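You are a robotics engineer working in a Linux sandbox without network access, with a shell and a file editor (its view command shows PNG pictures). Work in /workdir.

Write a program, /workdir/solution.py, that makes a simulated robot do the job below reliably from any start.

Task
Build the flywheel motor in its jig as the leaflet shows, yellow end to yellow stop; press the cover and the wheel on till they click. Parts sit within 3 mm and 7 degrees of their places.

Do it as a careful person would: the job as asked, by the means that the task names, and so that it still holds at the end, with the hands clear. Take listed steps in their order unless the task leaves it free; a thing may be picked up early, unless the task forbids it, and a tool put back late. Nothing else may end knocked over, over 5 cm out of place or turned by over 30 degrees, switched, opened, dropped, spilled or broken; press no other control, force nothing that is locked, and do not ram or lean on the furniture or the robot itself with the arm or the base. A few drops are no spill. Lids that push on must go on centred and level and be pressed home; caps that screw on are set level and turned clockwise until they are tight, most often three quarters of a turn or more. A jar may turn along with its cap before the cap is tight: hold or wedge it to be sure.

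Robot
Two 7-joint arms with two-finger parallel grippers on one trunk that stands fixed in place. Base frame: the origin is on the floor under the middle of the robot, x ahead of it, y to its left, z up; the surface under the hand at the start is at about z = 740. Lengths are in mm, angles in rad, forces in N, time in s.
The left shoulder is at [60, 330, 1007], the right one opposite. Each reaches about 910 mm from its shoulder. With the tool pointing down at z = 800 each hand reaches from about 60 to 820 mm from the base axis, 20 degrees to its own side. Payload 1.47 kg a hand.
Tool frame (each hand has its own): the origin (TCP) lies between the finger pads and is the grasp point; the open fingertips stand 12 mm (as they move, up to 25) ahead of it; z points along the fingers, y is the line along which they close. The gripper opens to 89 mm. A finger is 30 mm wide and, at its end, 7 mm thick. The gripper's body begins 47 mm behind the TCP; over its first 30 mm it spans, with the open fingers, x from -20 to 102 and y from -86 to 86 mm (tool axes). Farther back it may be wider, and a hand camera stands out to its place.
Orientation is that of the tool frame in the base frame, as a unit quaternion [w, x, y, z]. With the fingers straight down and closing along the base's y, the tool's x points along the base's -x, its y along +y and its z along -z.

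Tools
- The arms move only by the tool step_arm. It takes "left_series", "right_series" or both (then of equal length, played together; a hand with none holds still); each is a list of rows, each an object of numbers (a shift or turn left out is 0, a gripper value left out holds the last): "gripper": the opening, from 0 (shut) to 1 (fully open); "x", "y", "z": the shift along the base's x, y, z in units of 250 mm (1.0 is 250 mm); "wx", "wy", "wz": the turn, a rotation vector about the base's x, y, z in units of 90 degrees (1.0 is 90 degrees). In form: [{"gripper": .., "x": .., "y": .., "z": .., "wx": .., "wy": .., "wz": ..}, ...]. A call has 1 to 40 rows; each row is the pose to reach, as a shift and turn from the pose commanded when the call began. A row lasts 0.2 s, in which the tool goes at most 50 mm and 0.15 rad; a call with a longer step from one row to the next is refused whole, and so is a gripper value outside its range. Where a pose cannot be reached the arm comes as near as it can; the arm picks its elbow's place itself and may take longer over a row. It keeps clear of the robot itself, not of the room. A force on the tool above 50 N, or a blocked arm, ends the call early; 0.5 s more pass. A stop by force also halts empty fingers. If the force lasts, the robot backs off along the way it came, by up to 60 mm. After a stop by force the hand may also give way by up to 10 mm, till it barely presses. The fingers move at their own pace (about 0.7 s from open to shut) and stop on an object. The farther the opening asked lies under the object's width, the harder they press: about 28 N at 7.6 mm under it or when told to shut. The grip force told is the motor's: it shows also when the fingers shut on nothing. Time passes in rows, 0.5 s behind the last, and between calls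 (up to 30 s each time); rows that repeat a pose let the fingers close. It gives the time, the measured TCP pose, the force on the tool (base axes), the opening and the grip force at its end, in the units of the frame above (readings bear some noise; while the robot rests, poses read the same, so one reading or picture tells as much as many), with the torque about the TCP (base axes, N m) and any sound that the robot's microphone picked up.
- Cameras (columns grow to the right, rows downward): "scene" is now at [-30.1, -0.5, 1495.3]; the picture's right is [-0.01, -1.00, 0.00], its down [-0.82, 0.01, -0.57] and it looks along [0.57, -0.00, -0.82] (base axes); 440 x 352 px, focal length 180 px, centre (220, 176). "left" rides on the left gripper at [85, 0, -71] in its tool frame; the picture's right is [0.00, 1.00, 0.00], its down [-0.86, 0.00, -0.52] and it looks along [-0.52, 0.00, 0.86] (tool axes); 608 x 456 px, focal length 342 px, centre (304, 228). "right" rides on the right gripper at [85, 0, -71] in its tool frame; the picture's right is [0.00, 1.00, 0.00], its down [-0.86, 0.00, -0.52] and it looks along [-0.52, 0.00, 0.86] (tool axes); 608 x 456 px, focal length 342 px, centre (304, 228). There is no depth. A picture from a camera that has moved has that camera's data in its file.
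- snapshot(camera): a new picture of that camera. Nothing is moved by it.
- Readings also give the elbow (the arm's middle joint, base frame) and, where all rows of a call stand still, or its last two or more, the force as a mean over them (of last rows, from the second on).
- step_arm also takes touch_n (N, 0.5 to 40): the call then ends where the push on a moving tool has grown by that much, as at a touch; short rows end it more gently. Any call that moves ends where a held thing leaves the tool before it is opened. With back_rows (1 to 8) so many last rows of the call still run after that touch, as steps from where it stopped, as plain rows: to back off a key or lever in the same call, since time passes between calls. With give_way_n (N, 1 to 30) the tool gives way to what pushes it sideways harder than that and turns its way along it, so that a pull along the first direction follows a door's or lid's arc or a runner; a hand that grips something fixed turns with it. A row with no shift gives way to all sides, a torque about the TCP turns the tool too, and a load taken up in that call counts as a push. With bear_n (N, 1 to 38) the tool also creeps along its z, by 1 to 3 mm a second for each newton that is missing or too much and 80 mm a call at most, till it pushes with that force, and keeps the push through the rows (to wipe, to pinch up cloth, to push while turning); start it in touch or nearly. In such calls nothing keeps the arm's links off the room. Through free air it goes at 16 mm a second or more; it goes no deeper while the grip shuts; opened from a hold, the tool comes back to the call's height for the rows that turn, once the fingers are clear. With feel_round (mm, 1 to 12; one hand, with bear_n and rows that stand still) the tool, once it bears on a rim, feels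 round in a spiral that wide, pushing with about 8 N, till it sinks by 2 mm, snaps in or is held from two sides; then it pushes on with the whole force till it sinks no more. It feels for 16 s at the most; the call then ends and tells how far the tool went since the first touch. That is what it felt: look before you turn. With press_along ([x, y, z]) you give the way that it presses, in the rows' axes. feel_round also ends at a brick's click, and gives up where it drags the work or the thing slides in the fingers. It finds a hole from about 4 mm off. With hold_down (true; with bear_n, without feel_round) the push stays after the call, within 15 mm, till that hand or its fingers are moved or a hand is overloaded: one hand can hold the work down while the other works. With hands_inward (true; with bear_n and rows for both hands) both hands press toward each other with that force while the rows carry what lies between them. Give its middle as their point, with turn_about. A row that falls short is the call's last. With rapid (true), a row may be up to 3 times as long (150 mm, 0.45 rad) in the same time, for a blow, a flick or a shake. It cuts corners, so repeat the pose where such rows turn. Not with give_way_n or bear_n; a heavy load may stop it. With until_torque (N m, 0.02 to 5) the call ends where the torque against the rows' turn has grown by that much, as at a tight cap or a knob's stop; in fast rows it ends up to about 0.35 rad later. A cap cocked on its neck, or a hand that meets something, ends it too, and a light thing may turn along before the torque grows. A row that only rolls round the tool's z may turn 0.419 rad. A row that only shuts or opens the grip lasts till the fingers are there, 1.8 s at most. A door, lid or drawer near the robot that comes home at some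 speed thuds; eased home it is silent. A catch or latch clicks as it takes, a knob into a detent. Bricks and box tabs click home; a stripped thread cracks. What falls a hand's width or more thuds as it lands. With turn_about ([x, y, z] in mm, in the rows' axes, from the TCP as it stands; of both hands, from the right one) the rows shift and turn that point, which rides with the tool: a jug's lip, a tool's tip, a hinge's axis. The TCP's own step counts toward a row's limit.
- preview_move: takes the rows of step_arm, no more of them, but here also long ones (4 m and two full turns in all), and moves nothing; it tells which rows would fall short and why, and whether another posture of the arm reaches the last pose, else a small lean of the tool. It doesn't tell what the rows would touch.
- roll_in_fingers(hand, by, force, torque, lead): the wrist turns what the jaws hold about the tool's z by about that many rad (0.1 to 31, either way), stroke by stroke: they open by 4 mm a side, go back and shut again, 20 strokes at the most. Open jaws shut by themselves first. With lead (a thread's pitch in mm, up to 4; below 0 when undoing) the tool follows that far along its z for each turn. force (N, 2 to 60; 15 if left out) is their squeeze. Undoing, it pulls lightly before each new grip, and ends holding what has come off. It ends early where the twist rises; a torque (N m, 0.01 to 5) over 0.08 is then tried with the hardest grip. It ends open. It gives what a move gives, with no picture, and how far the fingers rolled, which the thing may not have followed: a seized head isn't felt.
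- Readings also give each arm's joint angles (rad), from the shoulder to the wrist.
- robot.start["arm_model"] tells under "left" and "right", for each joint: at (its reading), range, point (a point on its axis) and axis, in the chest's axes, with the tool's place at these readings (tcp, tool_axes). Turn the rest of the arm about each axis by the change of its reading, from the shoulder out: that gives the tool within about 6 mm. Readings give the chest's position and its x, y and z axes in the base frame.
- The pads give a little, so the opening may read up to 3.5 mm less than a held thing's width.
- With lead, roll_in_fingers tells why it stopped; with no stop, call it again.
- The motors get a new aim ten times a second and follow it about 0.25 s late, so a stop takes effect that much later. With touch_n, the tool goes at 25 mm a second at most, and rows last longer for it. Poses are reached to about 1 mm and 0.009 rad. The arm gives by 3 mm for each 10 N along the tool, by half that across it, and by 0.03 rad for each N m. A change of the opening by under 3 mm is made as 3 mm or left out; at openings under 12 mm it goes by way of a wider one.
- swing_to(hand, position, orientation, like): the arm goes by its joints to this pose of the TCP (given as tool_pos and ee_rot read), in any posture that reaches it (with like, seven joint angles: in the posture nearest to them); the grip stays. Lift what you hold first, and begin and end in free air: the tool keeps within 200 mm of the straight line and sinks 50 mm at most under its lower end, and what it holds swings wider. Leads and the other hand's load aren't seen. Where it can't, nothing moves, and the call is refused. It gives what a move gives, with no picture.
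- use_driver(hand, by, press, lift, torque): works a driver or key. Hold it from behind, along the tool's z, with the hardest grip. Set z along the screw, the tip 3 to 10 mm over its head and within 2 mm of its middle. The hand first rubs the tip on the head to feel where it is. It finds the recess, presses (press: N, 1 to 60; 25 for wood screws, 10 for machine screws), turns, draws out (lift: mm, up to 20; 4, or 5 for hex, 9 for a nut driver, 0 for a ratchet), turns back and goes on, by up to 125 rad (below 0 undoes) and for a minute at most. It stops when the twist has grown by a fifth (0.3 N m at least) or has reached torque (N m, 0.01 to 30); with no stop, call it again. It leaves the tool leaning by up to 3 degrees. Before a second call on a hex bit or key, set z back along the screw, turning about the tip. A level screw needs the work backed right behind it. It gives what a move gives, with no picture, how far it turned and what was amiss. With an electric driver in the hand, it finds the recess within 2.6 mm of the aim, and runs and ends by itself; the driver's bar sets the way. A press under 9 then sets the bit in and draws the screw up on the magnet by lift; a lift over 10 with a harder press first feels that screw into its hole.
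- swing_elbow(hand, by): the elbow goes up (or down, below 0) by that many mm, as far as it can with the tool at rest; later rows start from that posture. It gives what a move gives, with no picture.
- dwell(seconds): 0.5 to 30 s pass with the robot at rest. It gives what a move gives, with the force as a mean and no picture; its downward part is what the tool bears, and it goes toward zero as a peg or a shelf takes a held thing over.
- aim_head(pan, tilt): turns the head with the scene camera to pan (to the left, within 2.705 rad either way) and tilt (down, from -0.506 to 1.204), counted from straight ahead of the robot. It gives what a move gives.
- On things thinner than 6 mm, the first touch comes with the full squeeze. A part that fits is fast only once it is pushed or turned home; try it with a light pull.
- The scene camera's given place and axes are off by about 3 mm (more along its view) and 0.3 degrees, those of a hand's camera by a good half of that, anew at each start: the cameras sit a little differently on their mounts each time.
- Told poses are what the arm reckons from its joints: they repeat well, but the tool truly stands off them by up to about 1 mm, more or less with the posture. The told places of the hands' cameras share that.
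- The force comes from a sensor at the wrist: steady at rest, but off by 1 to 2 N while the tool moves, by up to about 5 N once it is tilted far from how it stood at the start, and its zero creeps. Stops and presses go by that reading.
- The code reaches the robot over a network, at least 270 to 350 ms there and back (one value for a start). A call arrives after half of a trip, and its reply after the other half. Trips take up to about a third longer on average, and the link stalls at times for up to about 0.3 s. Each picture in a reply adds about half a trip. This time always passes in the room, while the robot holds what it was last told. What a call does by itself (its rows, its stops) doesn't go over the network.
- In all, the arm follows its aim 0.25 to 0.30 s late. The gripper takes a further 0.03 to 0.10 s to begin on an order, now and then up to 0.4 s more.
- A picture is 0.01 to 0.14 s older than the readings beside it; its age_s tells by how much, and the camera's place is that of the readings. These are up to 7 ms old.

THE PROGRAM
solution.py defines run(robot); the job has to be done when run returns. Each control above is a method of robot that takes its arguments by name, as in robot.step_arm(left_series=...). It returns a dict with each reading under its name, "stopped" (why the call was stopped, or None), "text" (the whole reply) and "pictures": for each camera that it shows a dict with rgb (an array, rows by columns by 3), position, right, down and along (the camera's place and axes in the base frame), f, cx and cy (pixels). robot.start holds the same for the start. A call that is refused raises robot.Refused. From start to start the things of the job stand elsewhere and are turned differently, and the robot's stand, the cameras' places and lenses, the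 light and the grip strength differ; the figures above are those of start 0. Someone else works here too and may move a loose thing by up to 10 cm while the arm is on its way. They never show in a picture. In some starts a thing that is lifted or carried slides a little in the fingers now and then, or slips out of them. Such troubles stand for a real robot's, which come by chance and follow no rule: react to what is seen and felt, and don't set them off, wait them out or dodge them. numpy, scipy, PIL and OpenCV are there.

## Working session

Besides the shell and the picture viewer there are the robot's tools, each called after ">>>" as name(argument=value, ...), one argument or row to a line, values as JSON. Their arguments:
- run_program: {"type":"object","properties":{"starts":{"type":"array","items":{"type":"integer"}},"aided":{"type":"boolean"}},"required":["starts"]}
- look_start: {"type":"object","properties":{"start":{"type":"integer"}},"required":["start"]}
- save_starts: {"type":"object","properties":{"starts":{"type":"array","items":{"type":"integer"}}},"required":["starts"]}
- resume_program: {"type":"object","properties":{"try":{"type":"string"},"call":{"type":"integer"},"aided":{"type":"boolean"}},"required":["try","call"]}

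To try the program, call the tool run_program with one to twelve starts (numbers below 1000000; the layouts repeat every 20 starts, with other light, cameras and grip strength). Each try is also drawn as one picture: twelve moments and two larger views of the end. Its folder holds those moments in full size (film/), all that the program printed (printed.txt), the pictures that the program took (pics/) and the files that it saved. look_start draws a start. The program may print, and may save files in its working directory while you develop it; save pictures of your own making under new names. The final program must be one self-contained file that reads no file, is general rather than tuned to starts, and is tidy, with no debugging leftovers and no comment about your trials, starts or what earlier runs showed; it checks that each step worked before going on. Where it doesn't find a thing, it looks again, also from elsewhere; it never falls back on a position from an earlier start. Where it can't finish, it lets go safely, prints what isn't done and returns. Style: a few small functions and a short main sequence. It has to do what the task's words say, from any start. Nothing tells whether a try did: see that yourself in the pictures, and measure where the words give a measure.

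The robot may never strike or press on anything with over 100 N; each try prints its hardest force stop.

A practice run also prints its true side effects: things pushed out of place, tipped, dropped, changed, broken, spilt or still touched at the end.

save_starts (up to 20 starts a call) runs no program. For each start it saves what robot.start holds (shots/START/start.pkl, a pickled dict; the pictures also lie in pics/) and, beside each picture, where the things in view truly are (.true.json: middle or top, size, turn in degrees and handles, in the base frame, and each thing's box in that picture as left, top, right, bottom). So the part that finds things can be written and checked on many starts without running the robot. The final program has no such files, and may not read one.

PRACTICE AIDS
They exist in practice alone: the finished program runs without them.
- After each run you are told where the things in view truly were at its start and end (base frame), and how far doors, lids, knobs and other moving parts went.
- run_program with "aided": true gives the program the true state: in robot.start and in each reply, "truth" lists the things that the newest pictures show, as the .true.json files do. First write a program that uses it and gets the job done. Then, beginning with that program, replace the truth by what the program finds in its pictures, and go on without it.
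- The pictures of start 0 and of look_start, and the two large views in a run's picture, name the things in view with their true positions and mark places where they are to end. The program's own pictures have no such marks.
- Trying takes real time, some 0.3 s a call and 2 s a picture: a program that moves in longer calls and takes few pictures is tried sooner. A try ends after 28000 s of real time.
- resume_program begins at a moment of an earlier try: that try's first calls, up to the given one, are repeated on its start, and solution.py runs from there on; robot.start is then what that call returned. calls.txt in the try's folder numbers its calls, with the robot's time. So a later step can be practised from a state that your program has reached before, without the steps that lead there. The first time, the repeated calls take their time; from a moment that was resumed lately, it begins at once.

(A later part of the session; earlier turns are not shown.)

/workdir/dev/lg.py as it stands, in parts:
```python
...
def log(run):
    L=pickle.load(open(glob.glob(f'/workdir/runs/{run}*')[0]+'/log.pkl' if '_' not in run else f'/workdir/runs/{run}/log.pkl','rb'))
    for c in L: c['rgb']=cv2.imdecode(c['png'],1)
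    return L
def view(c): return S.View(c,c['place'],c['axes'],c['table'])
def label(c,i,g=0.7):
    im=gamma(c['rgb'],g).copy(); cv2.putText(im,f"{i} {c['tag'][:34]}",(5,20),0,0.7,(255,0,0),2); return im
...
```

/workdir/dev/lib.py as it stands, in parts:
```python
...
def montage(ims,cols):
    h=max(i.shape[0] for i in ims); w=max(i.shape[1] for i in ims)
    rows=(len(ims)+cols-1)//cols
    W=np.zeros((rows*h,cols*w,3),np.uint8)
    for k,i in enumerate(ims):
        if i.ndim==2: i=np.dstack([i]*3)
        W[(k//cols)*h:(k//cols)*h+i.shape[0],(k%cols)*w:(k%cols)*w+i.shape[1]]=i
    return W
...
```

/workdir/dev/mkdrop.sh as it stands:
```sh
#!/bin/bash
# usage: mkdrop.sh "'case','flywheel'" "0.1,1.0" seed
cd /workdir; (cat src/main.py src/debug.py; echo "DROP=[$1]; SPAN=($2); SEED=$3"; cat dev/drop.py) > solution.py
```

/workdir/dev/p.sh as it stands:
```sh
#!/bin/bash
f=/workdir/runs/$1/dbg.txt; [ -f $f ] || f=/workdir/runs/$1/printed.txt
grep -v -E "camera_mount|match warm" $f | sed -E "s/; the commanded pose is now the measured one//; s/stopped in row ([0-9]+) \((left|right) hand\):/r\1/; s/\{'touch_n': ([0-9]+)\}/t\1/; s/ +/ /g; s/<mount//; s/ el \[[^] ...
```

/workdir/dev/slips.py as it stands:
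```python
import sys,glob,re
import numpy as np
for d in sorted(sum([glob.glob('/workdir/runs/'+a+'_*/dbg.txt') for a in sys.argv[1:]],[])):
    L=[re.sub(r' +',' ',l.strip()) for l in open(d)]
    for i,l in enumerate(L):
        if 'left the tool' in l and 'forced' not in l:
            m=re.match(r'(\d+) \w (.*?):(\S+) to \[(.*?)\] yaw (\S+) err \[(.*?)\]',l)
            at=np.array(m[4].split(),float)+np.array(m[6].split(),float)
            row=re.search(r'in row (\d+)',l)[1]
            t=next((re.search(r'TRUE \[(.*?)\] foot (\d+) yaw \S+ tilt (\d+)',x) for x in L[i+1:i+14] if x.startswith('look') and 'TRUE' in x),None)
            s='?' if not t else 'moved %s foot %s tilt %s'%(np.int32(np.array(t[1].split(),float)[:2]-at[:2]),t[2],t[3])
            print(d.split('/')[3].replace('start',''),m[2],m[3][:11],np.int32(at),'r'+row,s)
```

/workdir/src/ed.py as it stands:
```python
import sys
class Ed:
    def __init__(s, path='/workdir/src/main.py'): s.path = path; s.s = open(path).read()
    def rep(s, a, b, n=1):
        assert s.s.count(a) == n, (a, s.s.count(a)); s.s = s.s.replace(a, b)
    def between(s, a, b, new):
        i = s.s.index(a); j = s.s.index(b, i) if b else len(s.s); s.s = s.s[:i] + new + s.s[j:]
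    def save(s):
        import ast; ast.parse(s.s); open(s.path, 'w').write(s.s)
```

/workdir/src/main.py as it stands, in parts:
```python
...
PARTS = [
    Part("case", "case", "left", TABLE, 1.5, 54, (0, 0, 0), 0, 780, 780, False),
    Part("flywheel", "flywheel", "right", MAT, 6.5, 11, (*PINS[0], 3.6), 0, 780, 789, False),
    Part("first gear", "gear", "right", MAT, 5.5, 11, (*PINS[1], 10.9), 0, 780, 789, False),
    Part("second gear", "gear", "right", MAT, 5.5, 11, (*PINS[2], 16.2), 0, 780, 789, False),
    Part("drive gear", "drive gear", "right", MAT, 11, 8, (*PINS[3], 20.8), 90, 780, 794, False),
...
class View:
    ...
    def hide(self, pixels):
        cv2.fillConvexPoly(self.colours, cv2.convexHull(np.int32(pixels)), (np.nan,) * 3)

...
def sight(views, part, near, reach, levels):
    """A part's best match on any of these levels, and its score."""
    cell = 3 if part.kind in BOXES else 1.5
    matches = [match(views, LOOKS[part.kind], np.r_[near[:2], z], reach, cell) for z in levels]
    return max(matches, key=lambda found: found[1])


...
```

```bash
cd /workdir; python3 dev/dr.py 050; for s in 624 631 633; do echo == $s; dev/p.sh 050_start$s | awk '/forced/{f=1} f' | grep -E "look|measure|search |pick |STOP|lay_down|RESULT" | cut -c1-150 | head -40; done
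```

```text
cover ok | 620 forced #43 [550 91 770]f740t15 I746 I741 . P+ LT S #49 [534 201 756]f740t0 I740 . P+ insT pressT
cover ok | 622 forced #41 [498 -15 771]f740t16 I756 I757 . P+ LT S #47 [453 90 756]f740t0 I- S I740 . P+ insT pressT
case ok | 624 REAL S #8 [596 215 755]f740t0 I740 . P+ insF LF #10 [597 8 771]f756t0 I786 . P- #12 [592 8 770]f750t8 I753 I775 I751 I749 . P+ LT S #22 [596 214 755]f740t0 I740 . P+ insT
cover FAILED the cover is not to  | 624 forced #59 [599 48 779]f753t11 I-
cover ok | 627 forced #43 [501 92 770]f740t15 I747 I755 . P+ LT S #49 [356 207 756]f740t0 I740 . P+ insT pressT
case ok | 629 REAL #6 [452 -67 755]f740t0 I- S I740 . P+ LF #12 [589 141 755]f740t0 I741 I741 . P+ LT S #18 [599 154 755]f740t0 I740 . P+ insT
flywheel ok | 629 REAL #28 [467 -143 747]f740t0 I741 I740 . P+ LT S #37 [525 -253 751]f744t0 I744 . P+ insT
cover FAILED the cover is not to  | 629 forced #69 [549 -58 780]f755t10 I-
cover FAILED the cover is not to  | 631 forced #41 [550 81 772]f740t18 I758 I-
cover FAILED the cover is not to  | 633 forced #43 [550 91 781]f755t10 I-
cover ok | 635 REAL #45 [534 43 756]f740t0 I741 I740 . P+ LT S #51 [499 76 756]f740t0 I740 . P+ insF LF #53 [510 66 756]f740t0 I742 I740 . P+ LT S #59 [500 76 756]f740t0 I740 . P+ insT pressT
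cover ok | 636 forced #43 [555 42 770]f740t14 I749 I756 . P+ LT S #49 [460 230 756]f740t0 I740 . P+ insT pressT
cover ok | 638 forced #41 [599 109 767]f740t12 I754 I752 . P+ LT S #47 [575 261 756]f740t0 I740 . P+ insT pressT
== 624
 586 l cover:carry<insert<insert to [599.7 9.8 845.7] yaw 90.2 err [-0.8 24.2 0.3] F [0.2, 0.0, -0.1] op 0.0/21 STOP the held thing left the tool (for
 lay_down cover False
 look 59 cover:inspect<locate TRUE [599 48 779] foot 753 yaw -87 tilt 11
 look 60 cover:inspect<locate TRUE [599 48 779] foot 753 yaw -87 tilt 11
 measure cover None
 look 61 cover:search<locate TRUE [599 48 779] foot 753 yaw -87 tilt 11
 look 62 cover:search<locate TRUE [599 48 779] foot 753 yaw -87 tilt 11
 look 63 cover:search<locate TRUE [599 48 779] foot 753 yaw -87 tilt 11
 look 64 cover:search<locate TRUE [599 48 779] foot 753 yaw -87 tilt 11
 look 65 cover:search<locate TRUE [599 48 779] foot 753 yaw -87 tilt 11
 look 66 cover:search<locate TRUE [599 48 779] foot 753 yaw -87 tilt 11
 look 67 cover:search<locate TRUE [599 48 779] foot 753 yaw -87 tilt 11
 look 68 cover:search<locate TRUE [599 48 779] foot 753 yaw -87 tilt 11
 look 69 cover:search<locate TRUE [599 48 779] foot 753 yaw -87 tilt 11
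 look 70 cover:search<locate TRUE [599 48 779] foot 753 yaw -87 tilt 11
RESULT cover FAILED the cover is not to be found
== 631
 382 l cover:carry<insert<insert to [550. 10.7 845.5] yaw 269.7 err [ 0.2 44.9 0.1] F [0.4, 0.4, 0.6] op 0.0/22 STOP the held thing left the tool (for
 lay_down cover False
 look 41 cover:inspect<locate TRUE [550 81 772] foot 740 yaw -90 tilt 18
 look 42 cover:inspect<locate TRUE [550 81 772] foot 740 yaw -90 tilt 18
 measure cover [549.91 76.38 757.59 90.03]
 look 43 cover:inspect<locate TRUE [550 81 772] foot 740 yaw -90 tilt 18
 look 44 cover:inspect<locate TRUE [550 81 772] foot 740 yaw -90 tilt 18
 measure cover None
 406 l cover:level<travel<search to [549.9 76.5 850. ] yaw 90.0 err [-0.1 0.1 0.1] F [1.1, 0.6, -0.2] op 89.0/0 
 look 45 cover:search<locate TRUE [550 81 772] foot 740 yaw -90 tilt 18
 look 46 cover:search<locate TRUE [550 81 772] foot 740 yaw -90 tilt 18
 look 47 cover:search<locate TRUE [550 81 772] foot 740 yaw -90 tilt 18
 look 48 cover:search<locate TRUE [550 81 772] foot 740 yaw -90 tilt 18
 look 49 cover:search<locate TRUE [550 81 772] foot 740 yaw -90 tilt 18
 look 50 cover:search<locate TRUE [550 81 772] foot 740 yaw -90 tilt 18
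 look 51 cover:search<locate TRUE [550 81 772] foot 740 yaw -90 tilt 18
 look 52 cover:search<locate TRUE [550 81 772] foot 740 yaw -90 tilt 18
 look 53 cover:search<locate TRUE [550 81 772] foot 740 yaw -90 tilt 18
 look 54 cover:search<locate TRUE [550 81 772] foot 740 yaw -90 tilt 18
RESULT cover FAILED the cover is not to be found
== 633
 401 l cover:carry<insert<insert to [550.1 58.9 845.3] yaw 270.0 err [ 0.2 15.5 -0.1] F [0.5, -0.3, -0.1] op 0.0/22 STOP the held thing left the tool 
 lay_down cover False
 look 43 cover:inspect<locate TRUE [550 91 781] foot 755 yaw -89 tilt 10
 look 44 cover:inspect<locate TRUE [550 91 781] foot 755 yaw -89 tilt 10
 measure cover None
 look 45 cover:search<locate TRUE [550 91 781] foot 755 yaw -89 tilt 10
 look 46 cover:search<locate TRUE [550 91 781] foot 755 yaw -89 tilt 10
 look 47 cover:search<locate TRUE [550 91 781] foot 755 yaw -89 tilt 10
 look 48 cover:search<locate TRUE [550 91 781] foot 755 yaw -89 tilt 10
 look 49 cover:search<locate TRUE [550 91 781] foot 755 yaw -89 tilt 10
 look 50 cover:search<locate TRUE [550 91 781] foot 755 yaw -89 tilt 10
 look 51 cover:search<locate TRUE [550 91 781] foot 755 yaw -89 tilt 10
 look 52 cover:search<locate TRUE [550 91 781] foot 755 yaw -89 tilt 10
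 look 53 cover:search<locate TRUE [550 91 781] foot 755 yaw -89 tilt 10
 look 54 cover:search<locate TRUE [550 91 781] foot 755 yaw -89 tilt 10
RESULT cover FAILED the cover is not to be found
```

```bash
cd /workdir; cat dev/sheet.py; python3 dev/sheet.py 050_start624 59 60 61 62; cp view/a.png view/b.png; python3 dev/sheet.py 050_start631 41 42 43 44; ls dev
```

```text
import sys,glob
from PIL import Image, ImageDraw
run=sys.argv[1]; ids=sys.argv[2:]
ims=[]
for i in ids:
    f=glob.glob(f'/workdir/runs/{run}/pics/{int(i):03d}_*.png')[0]
    im=Image.open(f).convert('RGB'); ImageDraw.Draw(im).text((5,5),i,fill=(255,0,0)); ims.append(im)
W=2 if len(ims)<=4 else 3
H=(len(ims)+W-1)//W
s=Image.new('RGB',(608*W,456*H))
for k,im in enumerate(ims): s.paste(im,(608*(k%W),456*(k//W)))
s.save('/workdir/view/a.png')
arm.py
boxviews.pkl
cal.py
casedrop.py
coverdrop.py
data.py
dq.sh
dr.py
drop.py
el.py
ev.sh
fliptest.py
geo.py
held.py
leantest.py
lg.py
lib.py
mkcd.sh
mkdrop.sh
mv.py
p.sh
segs.npy
sheet.py
shift.py
show.py
slips.py
t1.py
t10.py
t11.py
t12.py
t13.py
t14.py
t15.py
t16.py
t17.py
t18.py
t19.py
t2.py
t20.py
t21.py
t22.py
t23.py
t24.py
t25.py
t26.py
t27.py
t28.py
t3.py
t30.py
t31.py
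t32.py
t33.py
t4.py
t40.py
t41.py
t42.py
t5.py
t50.py
t51.pkl
t51.py
t52.py
t53.py
t6.py
t60.py
t61.py
t7.py
t8.py
t9.py
topple.py
wheeldrop.py
x1.py
x2.pyTraceback (most recent call last):
  File "/workdir/dev/sheet.py", line 6, in <module>
    f=glob.glob(f'/workdir/runs/{run}/pics/{int(i):03d}_*.png')[0]
      ~~~~~~~~~~~~~~~~~~~~~~~~~~~~~~~~~~~~~~~~~~~~~~~~~~~~~~~~~^^^
IndexError: list index out of range
Traceback (most recent call last):
  File "/workdir/dev/sheet.py", line 6, in <module>
    f=glob.glob(f'/workdir/runs/{run}/pics/{int(i):03d}_*.png')[0]
      ~~~~~~~~~~~~~~~~~~~~~~~~~~~~~~~~~~~~~~~~~~~~~~~~~~~~~~~~~^^^
IndexError: list index out of range
```

View /workdir/view/b.png

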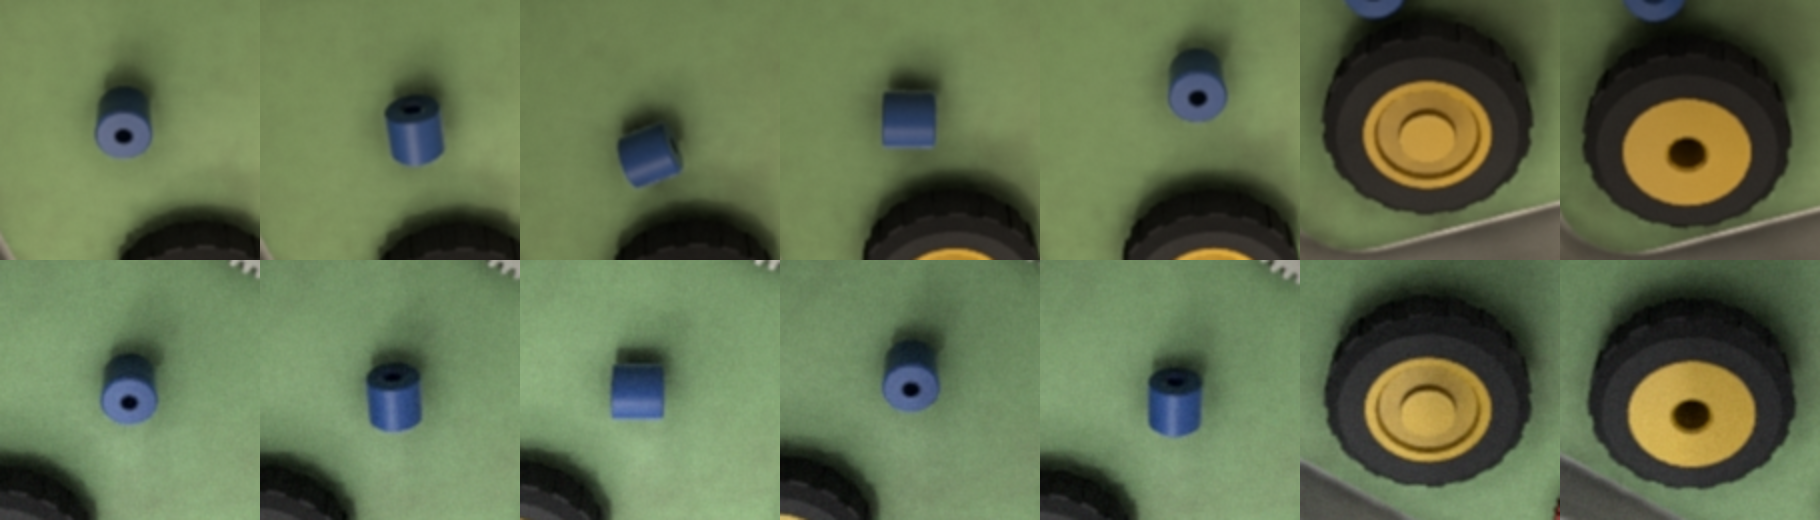

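View /workdir/view/a.png

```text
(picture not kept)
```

```bash
cd /workdir; cat dev/lg.py; cat dev/show.py; ls runs/050_start624/pics | tail -20
```

```text
import sys; sys.path.insert(0,'/workdir/src')
from lib import *
import main as S, glob
np.set_printoptions(precision=2,suppress=True,linewidth=200)
def log(run):
    L=pickle.load(open(glob.glob(f'/workdir/runs/{run}*')[0]+'/log.pkl' if '_' not in run else f'/workdir/runs/{run}/log.pkl','rb'))
    for c in L: c['rgb']=cv2.imdecode(c['png'],1)
    return L
def view(c): return S.View(c,c['place'],c['axes'],c['table'])
def label(c,i,g=0.7):
    im=gamma(c['rgb'],g).copy(); cv2.putText(im,f"{i} {c['tag'][:34]}",(5,20),0,0.7,(255,0,0),2); return im
if __name__=='__main__':
    L=log(sys.argv[1]); idx=[int(a) for a in sys.argv[2:]] or range(len(L))
    if len(idx)>9: save(cv2.resize(montage([label(L[i],i) for i in idx],6),None,fx=0.5,fy=0.5,interpolation=cv2.INTER_AREA),'a')
    else: save(cv2.resize(montage([label(L[i],i) for i in idx],3),None,fx=0.75,fy=0.75,interpolation=cv2.INTER_AREA),'a')
import sys
from lib import *
LOG=pickle.load(open(sys.argv[1]+'/log.pkl','rb'))
idx=[int(a) for a in sys.argv[2:]] or range(len(LOG))
ims=[]
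for i in idx:
    c=LOG[i]; im=gamma(c['rgb'],0.7).copy(); cv2.putText(im,f"{i} {c['side']} {c['tag']}",(5,20),0,0.6,(255,0,0),2); ims.append(im)
save(montage(ims,3),'a')
323_left.json
323_left.png
325_left.json
325_left.png
327_left.json
327_left.png
329_left.json
329_left.png
331_left.json
331_left.png
333_left.json
333_left.png
335_left.json
335_left.png
337_left.json
337_left.png
339_left.json
339_left.png
341_left.json
341_left.png
```

```bash
cd /workdir/dev; cat > t70.py <<'E'
from lg import *
ims=[]
for r,ids in ('050_start624',(59,60)),('050_start631',(41,42,43,44)),('050_start633',(43,44)),('050_start629',(69,)):
    L=log(r); ims+=[label(L[i],i) for i in ids]
save(montage(ims,3),'a')
E
python3 t70.py
```

```text
(no output)
```

View /workdir/view/a.png

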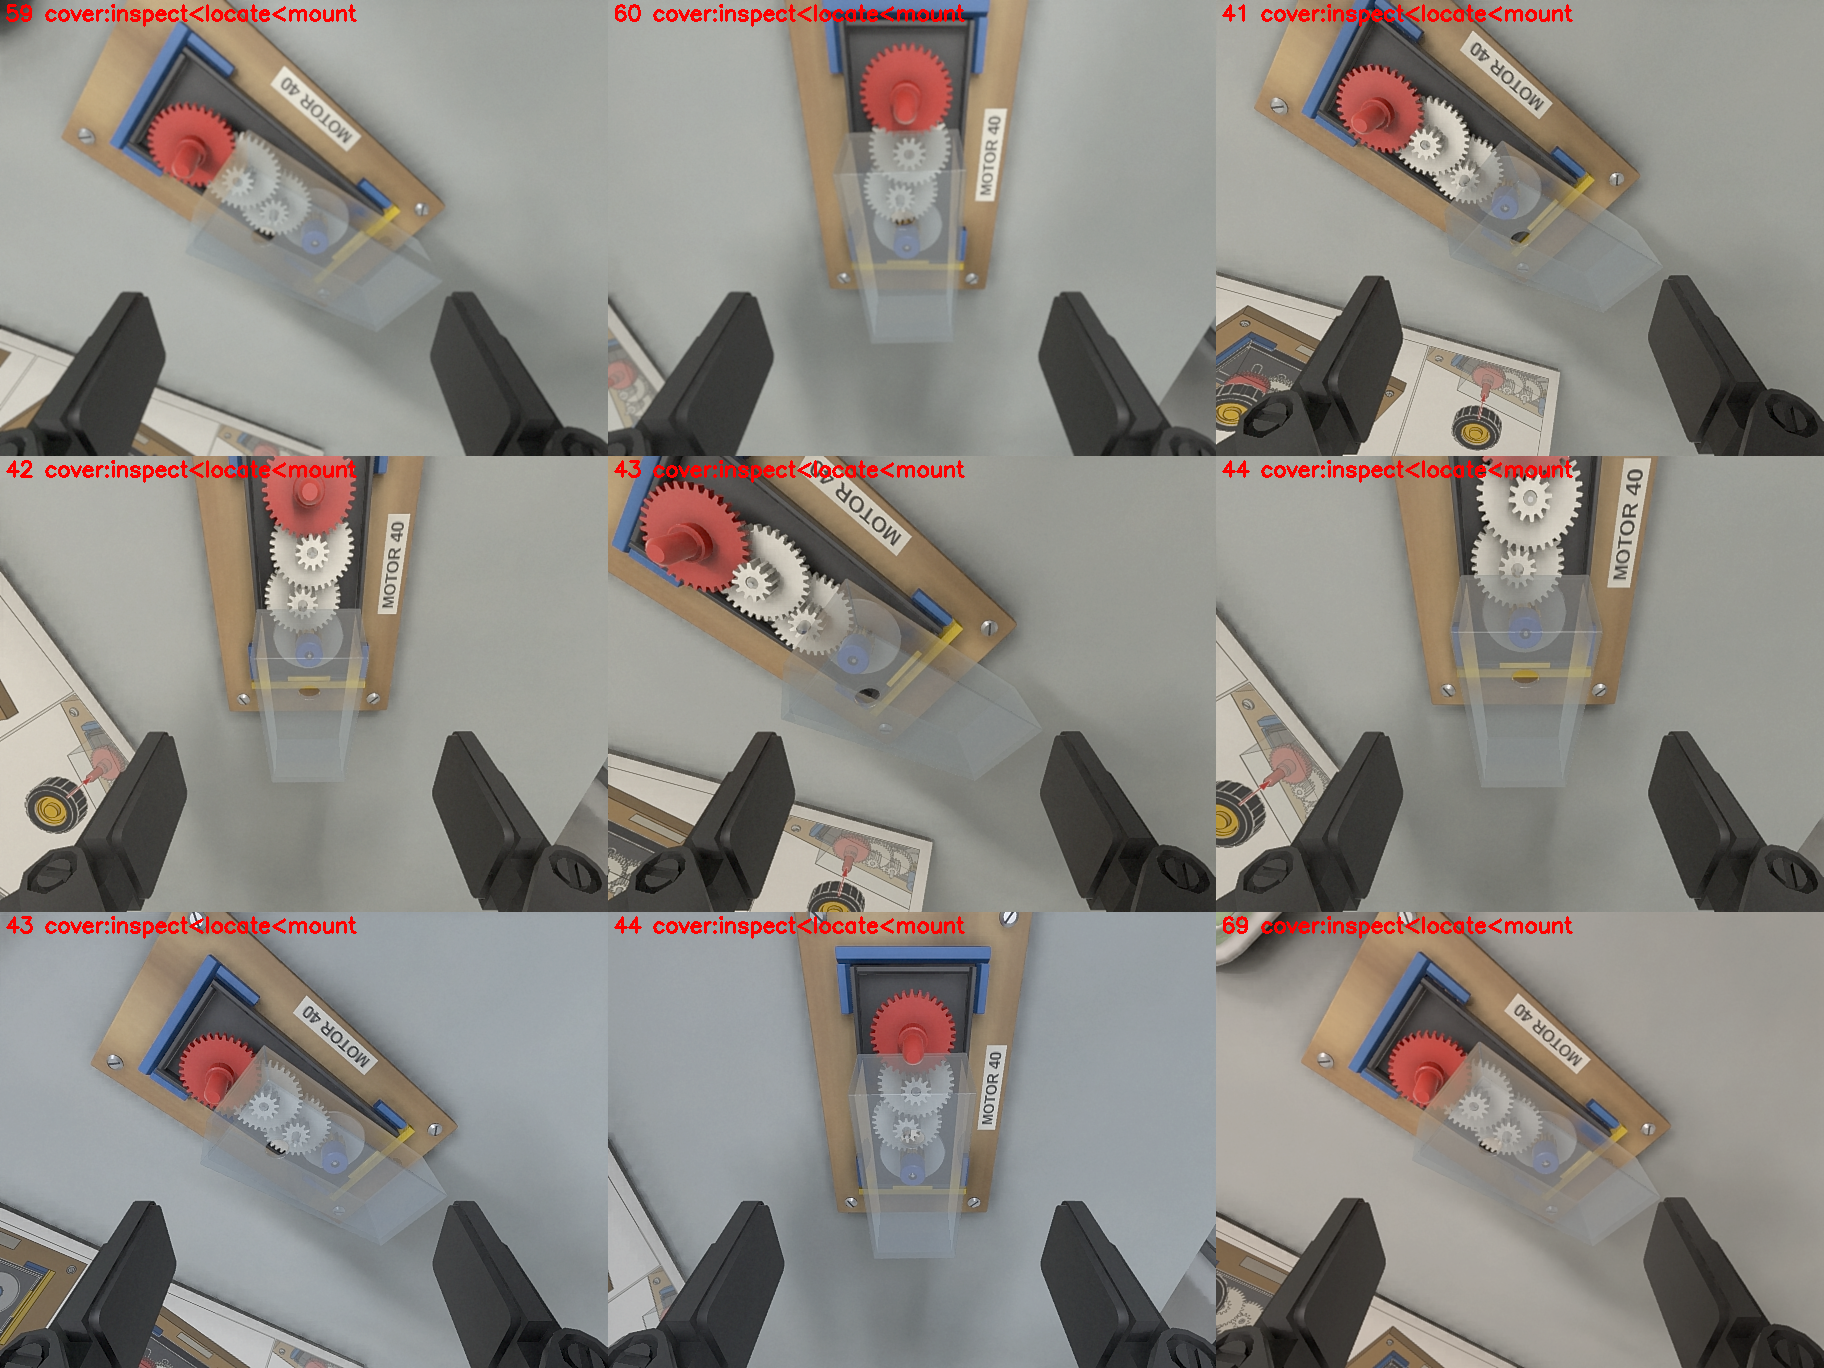

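```bash
cd /workdir/dev; cat > t71.py <<'E'
from lg import *
import os
part=S.PARTS[6]
for d in sorted(glob.glob('/workdir/runs/0[34][0-9]_*')+glob.glob('/workdir/runs/050_*')):
    r=os.path.basename(d)
    if not os.path.exists(d+'/dbg.txt') or not os.path.exists(d+'/log.pkl'): continue
    txt=open(d+'/dbg.txt').read()
    if not any(('cover' in l and 'left the tool' in l) or 'press cover False' in l or 'pick cover None' in l for l in txt.split('\n')): continue
    L=log(r)
    idx=[i for i,c in enumerate(L) if c['tag'].startswith('cover:inspect')]
    for i in idx[::2]:
        T=[t for t in L[i]['truth'] or [] if t['name']=='motor cover']
        if not T: continue
        t=T[0]
        if t['tilt']<2 and t['foot_top_z'][0]<742 and np.hypot(*(np.array(t['centre'][:2])-L[i]['tool'][:2]))<20: continue
        vs=[]
        for c in L[i:i+2]:
            v=view(c); v.hide(S.FINGER_PIXELS); v.hide([608,0]+S.FINGER_PIXELS*[-1,1]); vs.append(v)
        near=np.r_[L[i]['tool'][:2],780,L[i+1]['yaw']]
        pose,score=S.sight(vs,part,near,70,740+np.arange(0,52,5))
        print(r,i,'true',np.int32(t['centre']),'yaw %.0f tilt %.0f'%(t['yaw'],t['tilt']),'near',np.int32(near),'->',np.int32(pose),'%.2f'%score,flush=True)
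E
time python3 t71.py
```

```text
032_start250 47 true [404  10 756] yaw 49 tilt 0 near [428   1 780  63] -> [404   8 740  50] 0.78
033_start322 80 true [356 109 756] yaw -20 tilt 0 near [400  78 780 158] -> [371 103 750 135] 0.55
033_start322 82 true [356 109 756] yaw -20 tilt 0 near [381  97 780 155] -> [368 104 740 155] 0.51
044_start438 69 true [569 212 756] yaw -50 tilt 0 near [576 239 780 124] -> [567 212 740 130] 0.90
045_start518 53 true [499  41 756] yaw -98 tilt 0 near [501   9 780  90] -> [497  40 740  80] 0.77
045_start518 61 true [421  20 756] yaw -100 tilt 180 near [544  10 780  89] -> [517   7 745  90] 0.11
045_start518 73 true [421  20 756] yaw -100 tilt 180 near [420  21 780  80] -> [419  20 740  80] 0.56
045_start518 85 true [582 253 756] yaw -54 tilt 180 near [578 250 780 125] -> [580 254 740 125] 0.54
045_start518 97 true [582 254 756] yaw -54 tilt 180 near [580 252 780 125] -> [581 252 740 125] 0.53
045_start518 109 true [582 254 756] yaw -54 tilt 180 near [578 253 780 125] -> [581 254 740 125] 0.53
045_start518 121 true [583 255 756] yaw -53 tilt 180 near [582 253 780 125] -> [580 255 740 125] 0.53
049_start603 51 true [559 163 756] yaw 135 tilt 0 near [544 145 780 140] -> [557 163 740 135] 0.83
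050_start620 43 true [550  91 770] yaw -89 tilt 15 near [549  72 780  89] -> [555  98 740 100] 0.54
050_start620 45 true [550  91 770] yaw -89 tilt 15 near [554  91 780 103] -> [550  94 740  85] 0.51
050_start622 41 true [498 -15 771] yaw -90 tilt 16 near [500 -50 780  90] -> [502 -15 740  90] 0.46
050_start622 43 true [498 -15 771] yaw -90 tilt 16 near [498 -19 780  89] -> [503 -19 750 100] 0.50
050_start622 47 true [453  90 756] yaw -18 tilt 0 near [389  82 780 160] -> [430  94 740 165] 0.41
050_start624 59 true [599  48 779] yaw -87 tilt 11 near [598  33 780  90] -> [603  47 760 100] 0.40
050_start627 43 true [501  92 770] yaw -86 tilt 15 near [501  76 780  89] -> [501  95 740  90] 0.55
050_start627 45 true [501  92 770] yaw -86 tilt 15 near [499  91 780  89] -> [506  93 745 105] 0.50
050_start629 69 true [549 -58 780] yaw -90 tilt 10 near [549 -76 780  90] -> [551 -43 740  80] 0.44
050_start631 41 true [550  81 772] yaw -90 tilt 18 near [550  55 780  89] -> [551  83 740  90] 0.50
050_start631 43 true [550  81 772] yaw -90 tilt 18 near [549  76 780  90] -> [550  84 740  85] 0.44
050_start633 43 true [550  91 781] yaw -89 tilt 10 near [550  74 780  90] -> [556  93 755  95] 0.42
050_start635 53 true [510  66 756] yaw -121 tilt 0 near [525  51 780  69] -> [510  64 740  60] 0.87
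050_start636 43 true [555  42 770] yaw -109 tilt 14 near [550  15 780  89] -> [555  45 740  70] 0.58
050_start636 45 true [555  42 770] yaw -109 tilt 14 near [552  42 780  68] -> [557  37 750  80] 0.49
050_start638 41 true [599 109 767] yaw -90 tilt 12 near [599  89 780  90] -> [603 103 745 100] 0.56
050_start638 43 true [599 109 767] yaw -90 tilt 12 near [597 102 780  90] -> [602  99 750 100] 0.55
real	1m7.100s
user	1m6.792s
sys	0m1.308s
```

```bash
cd /workdir/src; python3 - <<'E'
from ed import Ed
e=Ed()
e.rep('''    if score < 0.45:
        return None
''','''    if score < (0.3 if part.kind == "cover" else 0.45):  # The clear cover shows weakly against the jig.
        return None
''')
e.save()
E
cd ../dev; sed -i "s|pose,score=S.sight(vs,part,near,70,740+np.arange(0,52,5))|pose,score=S.measure(vs,part,near,70,False),0\n        if pose is None: pose=np.zeros(4)|; s|glob.glob('/workdir/runs/0\[34\]\[0-9\]_\*')+||" t71.py; python3 t71.py
```

```text
050_start620 43 true [550  91 770] yaw -89 tilt 15 near [549  72 780  89] -> [555  94 741 104] 0.00
050_start620 45 true [550  91 770] yaw -89 tilt 15 near [554  91 780 103] -> [548  93 740  89] 0.00
050_start622 41 true [498 -15 771] yaw -90 tilt 16 near [500 -50 780  90] -> [498 -18 756  89] 0.00
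050_start622 43 true [498 -15 771] yaw -90 tilt 16 near [498 -19 780  89] -> [498 -21 756  91] 0.00
050_start622 47 true [453  90 756] yaw -18 tilt 0 near [389  82 780 160] -> [429  98 739 161] 0.00
050_start624 59 true [599  48 779] yaw -87 tilt 11 near [598  33 780  90] -> [598  44 764  91] 0.00
050_start627 43 true [501  92 770] yaw -86 tilt 15 near [501  76 780  89] -> [499  91 747  89] 0.00
050_start627 45 true [501  92 770] yaw -86 tilt 15 near [499  91 780  89] -> [501  87 754  93] 0.00
050_start629 69 true [549 -58 780] yaw -90 tilt 10 near [549 -76 780  90] -> [547 -49 750  90] 0.00
050_start631 41 true [550  81 772] yaw -90 tilt 18 near [550  55 780  89] -> [549  76 757  90] 0.00
050_start631 43 true [550  81 772] yaw -90 tilt 18 near [549  76 780  90] -> [550  76 756  89] 0.00
050_start633 43 true [550  91 781] yaw -89 tilt 10 near [550  74 780  90] -> [565  94 759  93] 0.00
050_start635 53 true [510  66 756] yaw -121 tilt 0 near [525  51 780  69] -> [511  63 742  59] 0.00
050_start636 43 true [555  42 770] yaw -109 tilt 14 near [550  15 780  89] -> [552  43 748  68] 0.00
050_start636 45 true [555  42 770] yaw -109 tilt 14 near [552  42 780  68] -> [551  36 762  68] 0.00
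050_start638 41 true [599 109 767] yaw -90 tilt 12 near [599  89 780  90] -> [594  92 760  92] 0.00
050_start638 43 true [599 109 767] yaw -90 tilt 12 near [597 102 780  90] -> [598 104 751  90] 0.00
```

```bash
cd /workdir; dev/mkdrop.sh "'cover'" "8,70" 5
```

```text
(no output)
```

>>> run_program(
  starts=[624,629,631,633,640,642,645,647,651,656],
  aided=true,
)

```text
start 624: the program ran to its end; ended at 649 s after 306 calls; force stops 0; side effects: none; picture: runs/051_start624/film.png
truly, at the start (base frame, mm): motor case middle [594.0, 216.0, 755.0], turned -1.0 degrees; flywheel middle [672.0, -216.0, 751.0], turned -125.0 degrees; double gear middle [639.0, -266.0, 750.0], turned -85.0 degrees; double gear middle [615.0, -178.0, 750.0], turned -45.0 degrees; drive gear middle [602.0, -313.0, 757.0], turned -5.0 degrees; collar middle [583.0, -223.0, 750.0], turned -125.0 degrees; motor cover middle [475.0, 318.0, 756.0], turned -151.0 degrees; road wheel middle [549.0, -271.0, 751.0], turned -125.0 degrees; blue cub middle [569.0, -650.0, 762.0], turned -90.0 degrees; yellow cub middle [569.0, -700.0, 762.0], turned -76.0 degrees; cub tray middle [570.0, -700.0, 748.0], turned -90.0 degrees; header card middle [723.0, -690.0, 801.0], turned -90.0 degrees
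truly, at the end (base frame, mm): motor case middle [600.0, 9.0, 765.0], turned -90.0 degrees; double gear middle [604.0, 20.0, 767.0], turned -85.0 degrees; double gear middle [599.0, -3.0, 772.0], turned -37.0 degrees; drive gear middle [600.0, -25.0, 784.0], turned -5.0 degrees; motor cover middle [600.0, 9.0, 769.0], turned -90.0 degrees; road wheel middle [549.0, -271.0, 751.0], turned -125.0 degrees
Stopped: end of practice. Not mounted: cover, wheel

start 629: the program ran to its end; ended at 536 s after 247 calls; force stops 0; side effects: none; picture: runs/051_start629/film.png
truly, at the start (base frame, mm): motor case middle [598.0, 153.0, 755.0], turned 41.0 degrees; flywheel middle [524.0, -254.0, 751.0], turned -106.0 degrees; double gear middle [510.0, -312.0, 750.0], turned -66.0 degrees; double gear middle [459.0, -237.0, 750.0], turned -26.0 degrees; drive gear middle [490.0, -369.0, 757.0], turned 14.0 degrees; collar middle [442.0, -289.0, 750.0], turned -106.0 degrees; motor cover middle [427.0, 34.0, 756.0], turned 77.0 degrees; road wheel middle [427.0, -346.0, 751.0], turned -106.0 degrees; gear tray middle [476.0, -302.0, 748.0], turned -106.0 degrees; leaflet middle [855.0, -15.0, 873.0], turned -94.0 degrees
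truly, at the end (base frame, mm): motor case middle [550.0, -90.0, 765.0], turned -90.0 degrees; flywheel middle [550.0, -57.0, 761.0], turned -109.0 degrees; double gear middle [553.0, -79.0, 767.0], turned -67.0 degrees; double gear middle [549.0, -102.0, 772.0], turned -26.0 degrees; drive gear middle [550.0, -125.0, 784.0], turned 15.0 degrees; collar middle [550.0, -57.0, 775.0], turned -107.0 degrees; motor cover middle [550.0, -90.0, 769.0], turned -90.0 degrees; road wheel middle [427.0, -346.0, 751.0], turned -106.0 degrees; gear tray middle [476.0, -302.0, 748.0], turned -106.0 degrees
Stopped: end of practice. Not mounted: cover, wheel

start 631: the program ran to its end; ended at 505 s after 237 calls; force stops 0; side effects: none; picture: runs/051_start631/film.png
truly, at the start (base frame, mm): motor case middle [452.0, 329.0, 755.0], turned 6.0 degrees; flywheel middle [555.0, -182.0, 751.0], turned -112.0 degrees; double gear middle [534.0, -238.0, 750.0], turned -72.0 degrees; double gear middle [492.0, -157.0, 750.0], turned -32.0 degrees; drive gear middle [509.0, -292.0, 757.0], turned 8.0 degrees; collar middle [470.0, -208.0, 750.0], turned -112.0 degrees; motor cover middle [430.0, 165.0, 756.0], turned 156.0 degrees; road wheel middle [448.0, -263.0, 751.0], turned -112.0 degrees; gear tray middle [502.0, -224.0, 748.0], turned -112.0 degrees; leaflet middle [808.0, 10.0, 873.0], turned -74.0 degrees
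truly, at the end (base frame, mm): motor case middle [551.0, 9.0, 765.0], turned -90.0 degrees; drive gear middle [551.0, -25.0, 784.0], turned 7.0 degrees; motor cover middle [551.0, 9.0, 769.0], turned -90.0 degrees; road wheel middle [448.0, -263.0, 751.0], turned -113.0 degrees; gear tray middle [502.0, -224.0, 748.0], turned -113.0 degrees
Stopped: end of practice. Not mounted: cover, wheel

start 633: the program ran to its end; ended at 554 s after 256 calls; force stops 0; side effects: none; picture: runs/051_start633/film.png
truly, at the start (base frame, mm): motor case middle [411.0, 84.0, 755.0], turned -129.0 degrees; flywheel middle [596.0, -161.0, 751.0], turned -106.0 degrees; double gear middle [582.0, -219.0, 750.0], turned -66.0 degrees; double gear middle [530.0, -144.0, 750.0], turned -26.0 degrees; drive gear middle [563.0, -276.0, 757.0], turned 14.0 degrees; collar middle [514.0, -197.0, 750.0], turned -106.0 degrees; motor cover middle [589.0, 315.0, 756.0], turned 57.0 degrees; road wheel middle [499.0, -254.0, 751.0], turned -106.0 degrees; gear tray middle [548.0, -210.0, 748.0], turned -106.0 degrees
truly, at the end (base frame, mm): motor case middle [551.0, 59.0, 765.0], turned -90.0 degrees; drive gear middle [551.0, 24.0, 784.0], turned 15.0 degrees; motor cover middle [551.0, 59.0, 769.0], turned -90.0 degrees; road wheel middle [499.0, -254.0, 751.0], turned -106.0 degrees
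Stopped: end of practice. Not mounted: cover, wheel

start 640: the program ran to its end; ended at 476 s after 221 calls; force stops 0; side effects: none; picture: runs/051_start640/film.png
truly, at the start (base frame, mm): motor case middle [421.0, -2.0, 755.0], turned -55.0 degrees; flywheel middle [491.0, -183.0, 751.0], turned -59.0 degrees; double gear middle [525.0, -233.0, 750.0], turned -19.0 degrees; double gear middle [435.0, -220.0, 750.0], turned 21.0 degrees; drive gear middle [553.0, -286.0, 757.0], turned 61.0 degrees; motor cover middle [534.0, 201.0, 756.0], turned 123.0 degrees; road wheel middle [494.0, -317.0, 751.0], turned -59.0 degrees; gear tray middle [495.0, -251.0, 748.0], turned -59.0 degrees; leaflet middle [854.0, -26.0, 873.0], turned -108.0 degrees; header card middle [673.0, -690.0, 801.0], turned -90.0 degrees
truly, at the end (base frame, mm): motor case middle [550.0, 10.0, 765.0], turned -90.0 degrees; flywheel middle [551.0, 44.0, 761.0], turned -63.0 degrees; double gear middle [549.0, -1.0, 772.0], turned -19.0 degrees; double gear middle [553.0, 21.0, 768.0], turned 23.0 degrees; drive gear middle [550.0, -24.0, 784.0], turned 61.0 degrees; collar middle [550.0, 44.0, 775.0], turned -59.0 degrees; motor cover middle [565.0, 73.0, 774.0], turned -102.0 degrees; road wheel middle [494.0, -317.0, 751.0], turned -59.0 degrees; gear tray middle [495.0, -251.0, 748.0], turned -59.0 degrees
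Stopped: end of practice. Not mounted: cover, wheel

start 642: the program ran to its end; ended at 743 s after 334 calls; force stops 0; side effects: none; picture: runs/051_start642/film.png
truly, at the start (base frame, mm): motor case middle [579.0, 129.0, 755.0], turned 26.0 degrees; flywheel middle [440.0, -279.0, 751.0], turned -71.0 degrees; double gear middle [461.0, -335.0, 750.0], turned -31.0 degrees; double gear middle [376.0, -303.0, 750.0], turned 9.0 degrees; drive gear middle [477.0, -393.0, 757.0], turned 49.0 degrees; collar middle [393.0, -355.0, 750.0], turned -71.0 degrees; motor cover middle [400.0, 77.0, 756.0], turned -21.0 degrees; road wheel middle [413.0, -411.0, 751.0], turned -71.0 degrees; gear tray middle [428.0, -346.0, 748.0], turned -71.0 degrees
truly, at the end (base frame, mm): motor case middle [500.0, -91.0, 765.0], turned -90.0 degrees; flywheel middle [501.0, -57.0, 761.0], turned -71.0 degrees; double gear middle [499.0, -102.0, 772.0], turned -31.0 degrees; double gear middle [503.0, -80.0, 767.0], turned 9.0 degrees; drive gear middle [500.0, -125.0, 784.0], turned 50.0 degrees; motor cover middle [500.0, -91.0, 769.0], turned -90.0 degrees; road wheel middle [413.0, -411.0, 751.0], turned -71.0 degrees; gear tray middle [428.0, -346.0, 748.0], turned -71.0 degrees
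Stopped: end of practice. Not mounted: cover, wheel

start 645: the program ran to its end; ended at 508 s after 240 calls; force stops 0; side effects: none; picture: runs/051_start645/film.png
truly, at the start (base frame, mm): motor case middle [584.0, 415.0, 755.0], turned -34.0 degrees; flywheel middle [598.0, -63.0, 751.0], turned -95.0 degrees; double gear middle [594.0, -123.0, 750.0], turned -55.0 degrees; double gear middle [530.0, -59.0, 750.0], turned -15.0 degrees; drive gear middle [586.0, -183.0, 757.0], turned 25.0 degrees; collar middle [524.0, -114.0, 750.0], turned -95.0 degrees; motor cover middle [429.0, 248.0, 756.0], turned 143.0 degrees; road wheel middle [519.0, -173.0, 751.0], turned -95.0 degrees; gear tray middle [559.0, -120.0, 748.0], turned -95.0 degrees
truly, at the end (base frame, mm): motor case middle [550.0, 110.0, 765.0], turned -90.0 degrees; motor cover middle [550.0, 110.0, 769.0], turned -90.0 degrees; road wheel middle [519.0, -173.0, 751.0], turned -95.0 degrees
Stopped: end of practice. Not mounted: cover, wheel

start 647: the program ran to its end; ended at 698 s after 315 calls; force stops 0; side effects: none; picture: runs/051_start647/film.png
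truly, at the start (base frame, mm): motor case middle [572.0, 229.0, 755.0], turned 103.0 degrees; flywheel middle [555.0, -205.0, 751.0], turned -98.0 degrees; double gear middle [549.0, -264.0, 750.0], turned -58.0 degrees; double gear middle [487.0, -197.0, 750.0], turned -18.0 degrees; drive gear middle [538.0, -323.0, 757.0], turned 22.0 degrees; collar middle [479.0, -252.0, 750.0], turned -98.0 degrees; motor cover middle [359.0, 198.0, 756.0], turned 109.0 degrees; road wheel middle [472.0, -310.0, 751.0], turned -98.0 degrees; gear tray middle [514.0, -259.0, 748.0], turned -98.0 degrees; leaflet middle [773.0, 11.0, 873.0], turned -99.0 degrees
truly, at the end (base frame, mm): motor case middle [501.0, 9.0, 765.0], turned -90.0 degrees; motor cover middle [501.0, 9.0, 769.0], turned -90.0 degrees; road wheel middle [472.0, -310.0, 751.0], turned -98.0 degrees; gear tray middle [514.0, -259.0, 748.0], turned -98.0 degrees
Stopped: end of practice. Not mounted: cover, wheel

start 651: the program ran to its end; ended at 441 s after 221 calls; force stops 0; side effects: none; picture: runs/051_start651/film.png
truly, at the start (base frame, mm): motor case middle [452.0, 329.0, 755.0], turned 6.0 degrees; flywheel middle [555.0, -182.0, 751.0], turned -112.0 degrees; double gear middle [534.0, -238.0, 750.0], turned -72.0 degrees; double gear middle [492.0, -157.0, 750.0], turned -32.0 degrees; drive gear middle [509.0, -292.0, 757.0], turned 8.0 degrees; collar middle [470.0, -208.0, 750.0], turned -112.0 degrees; motor cover middle [430.0, 165.0, 756.0], turned 156.0 degrees; road wheel middle [448.0, -263.0, 751.0], turned -112.0 degrees; gear tray middle [502.0, -224.0, 748.0], turned -112.0 degrees; leaflet middle [808.0, 10.0, 873.0], turned -74.0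 degrees
truly, at the end (base frame, mm): motor case middle [550.0, 10.0, 765.0], turned -90.0 degrees; flywheel middle [550.0, 44.0, 761.0], turned -113.0 degrees; double gear middle [549.0, -1.0, 772.0], turned -69.0 degrees; double gear middle [553.0, 21.0, 767.0], turned -32.0 degrees; drive gear middle [550.0, -24.0, 784.0], turned 4.0 degrees; collar middle [550.0, 44.0, 775.0], turned -113.0 degrees; motor cover middle [560.0, 13.0, 781.0], turned -92.0 degrees; road wheel middle [448.0, -263.0, 751.0], turned -113.0 degrees
Stopped: end of practice. Not mounted: cover, wheel

start 656: the program ran to its end; ended at 543 s after 250 calls; force stops 0; side effects: none; picture: runs/051_start656/film.png
truly, at the start (base frame, mm): motor case middle [608.0, 138.0, 755.0], turned 104.0 degrees; flywheel middle [569.0, -271.0, 751.0], turned -97.0 degrees; double gear middle [563.0, -331.0, 750.0], turned -57.0 degrees; double gear middle [501.0, -264.0, 750.0], turned -17.0 degrees; drive gear middle [553.0, -390.0, 757.0], turned 23.0 degrees; collar middle [493.0, -318.0, 750.0], turned -97.0 degrees; motor cover middle [457.0, 219.0, 756.0], turned 75.0 degrees; road wheel middle [487.0, -377.0, 751.0], turned -97.0 degrees; gear tray middle [529.0, -326.0, 748.0], turned -97.0 degrees
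truly, at the end (base frame, mm): motor case middle [550.0, -40.0, 765.0], turned -90.0 degrees; flywheel middle [550.0, -6.0, 761.0], turned -98.0 degrees; double gear middle [553.0, -29.0, 767.0], turned -58.0 degrees; double gear middle [549.0, -51.0, 772.0], turned -9.0 degrees; drive gear middle [550.0, -74.0, 784.0], turned 21.0 degrees; motor cover middle [550.0, -40.0, 769.0], turned -90.0 degrees; road wheel middle [487.0, -377.0, 751.0], turned -97.0 degrees; gear tray middle [529.0, -326.0, 748.0], turned -97.0 degrees
Stopped: end of practice. Not mounted: cover, wheel
```

```bash
cd /workdir; python3 dev/dr.py 051; python3 dev/slips.py 050 051
```

```text
cover ok | 624 forced pressF #50 [600 21 782]f758t8 I765 . P+ LT S #54 [479 319 756]f740t0 I740 . P+ insF LF #56 [576 169 756]f740t0 I740 I739 . P+ LT S #62 [479 318 756]f740t0 I740 . P+ insT pressT
cover ok | 629 forced pressF #43 [548 -61 783]f754t14 I743 #45 [546 -60 781]f755t10 #46 [546 -59 780]f754t10 I744 . P+ LT S #49 [426 28 756]f740t0 I740 . P+ insT pressT
cover ok | 631 forced #41 [561 86 771]f740t16 I755 I754 . P+ LT S #47 [418 170 756]f740t0 I740 . P+ insT pressT
cover ok | 633 forced #47 [549 90 783]f754t14 I764 I765 . P+ LT S #53 [594 322 756]f740t0 I740 . P+ insT pressT
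cover FAILED the left arm was sto | 640 forced #43 [550 77 776]f740t22 I737 #45 [551 77 776]f740t22 #46 [546 75 774]f743t16 I743 . P- #47 [567 72 775]f743t16 I733
collar ok | 642 REAL #36 [432 -13 746]f738t90 I739 I738 . . P+ LT S #43 [396 -354 750]f742t90 I743 TOP S #47 [421 -341 750]f744t0 I744 . P+ insT
cover ok | 642 forced #55 [501 -53 780]f754t11 I747 I761 . P+ LT S #61 [394 80 756]f740t0 I740 . P+ insF LF #63 [404 70 756]f740t0 I741 I740 . P+ LT S #69 [394 80 756]f740t0 I740 . P+ insT pressT
cover ok | 645 forced #41 [553 188 771]f740t16 I754 I755 . P+ LT S #47 [417 256 756]f740t0 I740 . P+ insT pressT
case ok | 647 REAL #6 [573 230 755]f740t0 I741 I741 . P+ LT S #12 [573 230 755]f740t0 I740 . P+ insF LF #14 [515 201 755]f740t0 I741 I741 . P+ LT S #20 [574 230 755]f740t0 I740 . P+ insT
cover ok | 647 forced #59 [499 40 781]f755t10 I763 I763 . P+ LT S #65 [358 202 756]f740t0 I740 . P+ insT pressT
cover FAILED the left arm was sto | 651 forced #47 [559 13 782]f759t20 I728
cover ok | 656 forced #47 [550 -4 780]f754t10 I768 . P+ LT S #51 [458 222 756]f740t0 I740 . P+ insT pressT
050_624 case carry<inser [597   8 805] r13 moved [ -1 207] foot 740 tilt 0
050_624 case carry<inser [599   7 803] r15 moved [-2  0] foot 756 tilt 0
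050_629 case carry<inser [491  72 804] r23 moved [ -39 -139] foot 740 tilt 0
050_629 case carry<inser [538 -89 803] r12 moved [-86  22] foot 740 tilt 0
050_629 case carry<lay_d [597 153 804] r16 moved [ -8 -12] foot 740 tilt 0
050_629 flywheel carry<inser [468 -97 811] r5 moved [ -1 -45] foot 740 tilt 0
050_635 cover carry<inser [543  35 805] r26 moved [-9  8] foot 740 tilt 0
051_624 cover carry<inser [599 129 805] r11 moved [-23  39] foot 740 tilt 0
051_642 collar carry<inser [419 -55 809] r8 moved [13 42] foot 738 tilt 90
051_642 cover carry<inser [440  58 803] r5 moved [-36  11] foot 740 tilt 0
051_647 case level<carry [574 230 803] r5 moved [-1  0] foot 740 tilt 0
051_647 case carry<inser [496 189 803] r11 moved [18 11] foot 740 tilt 0
```

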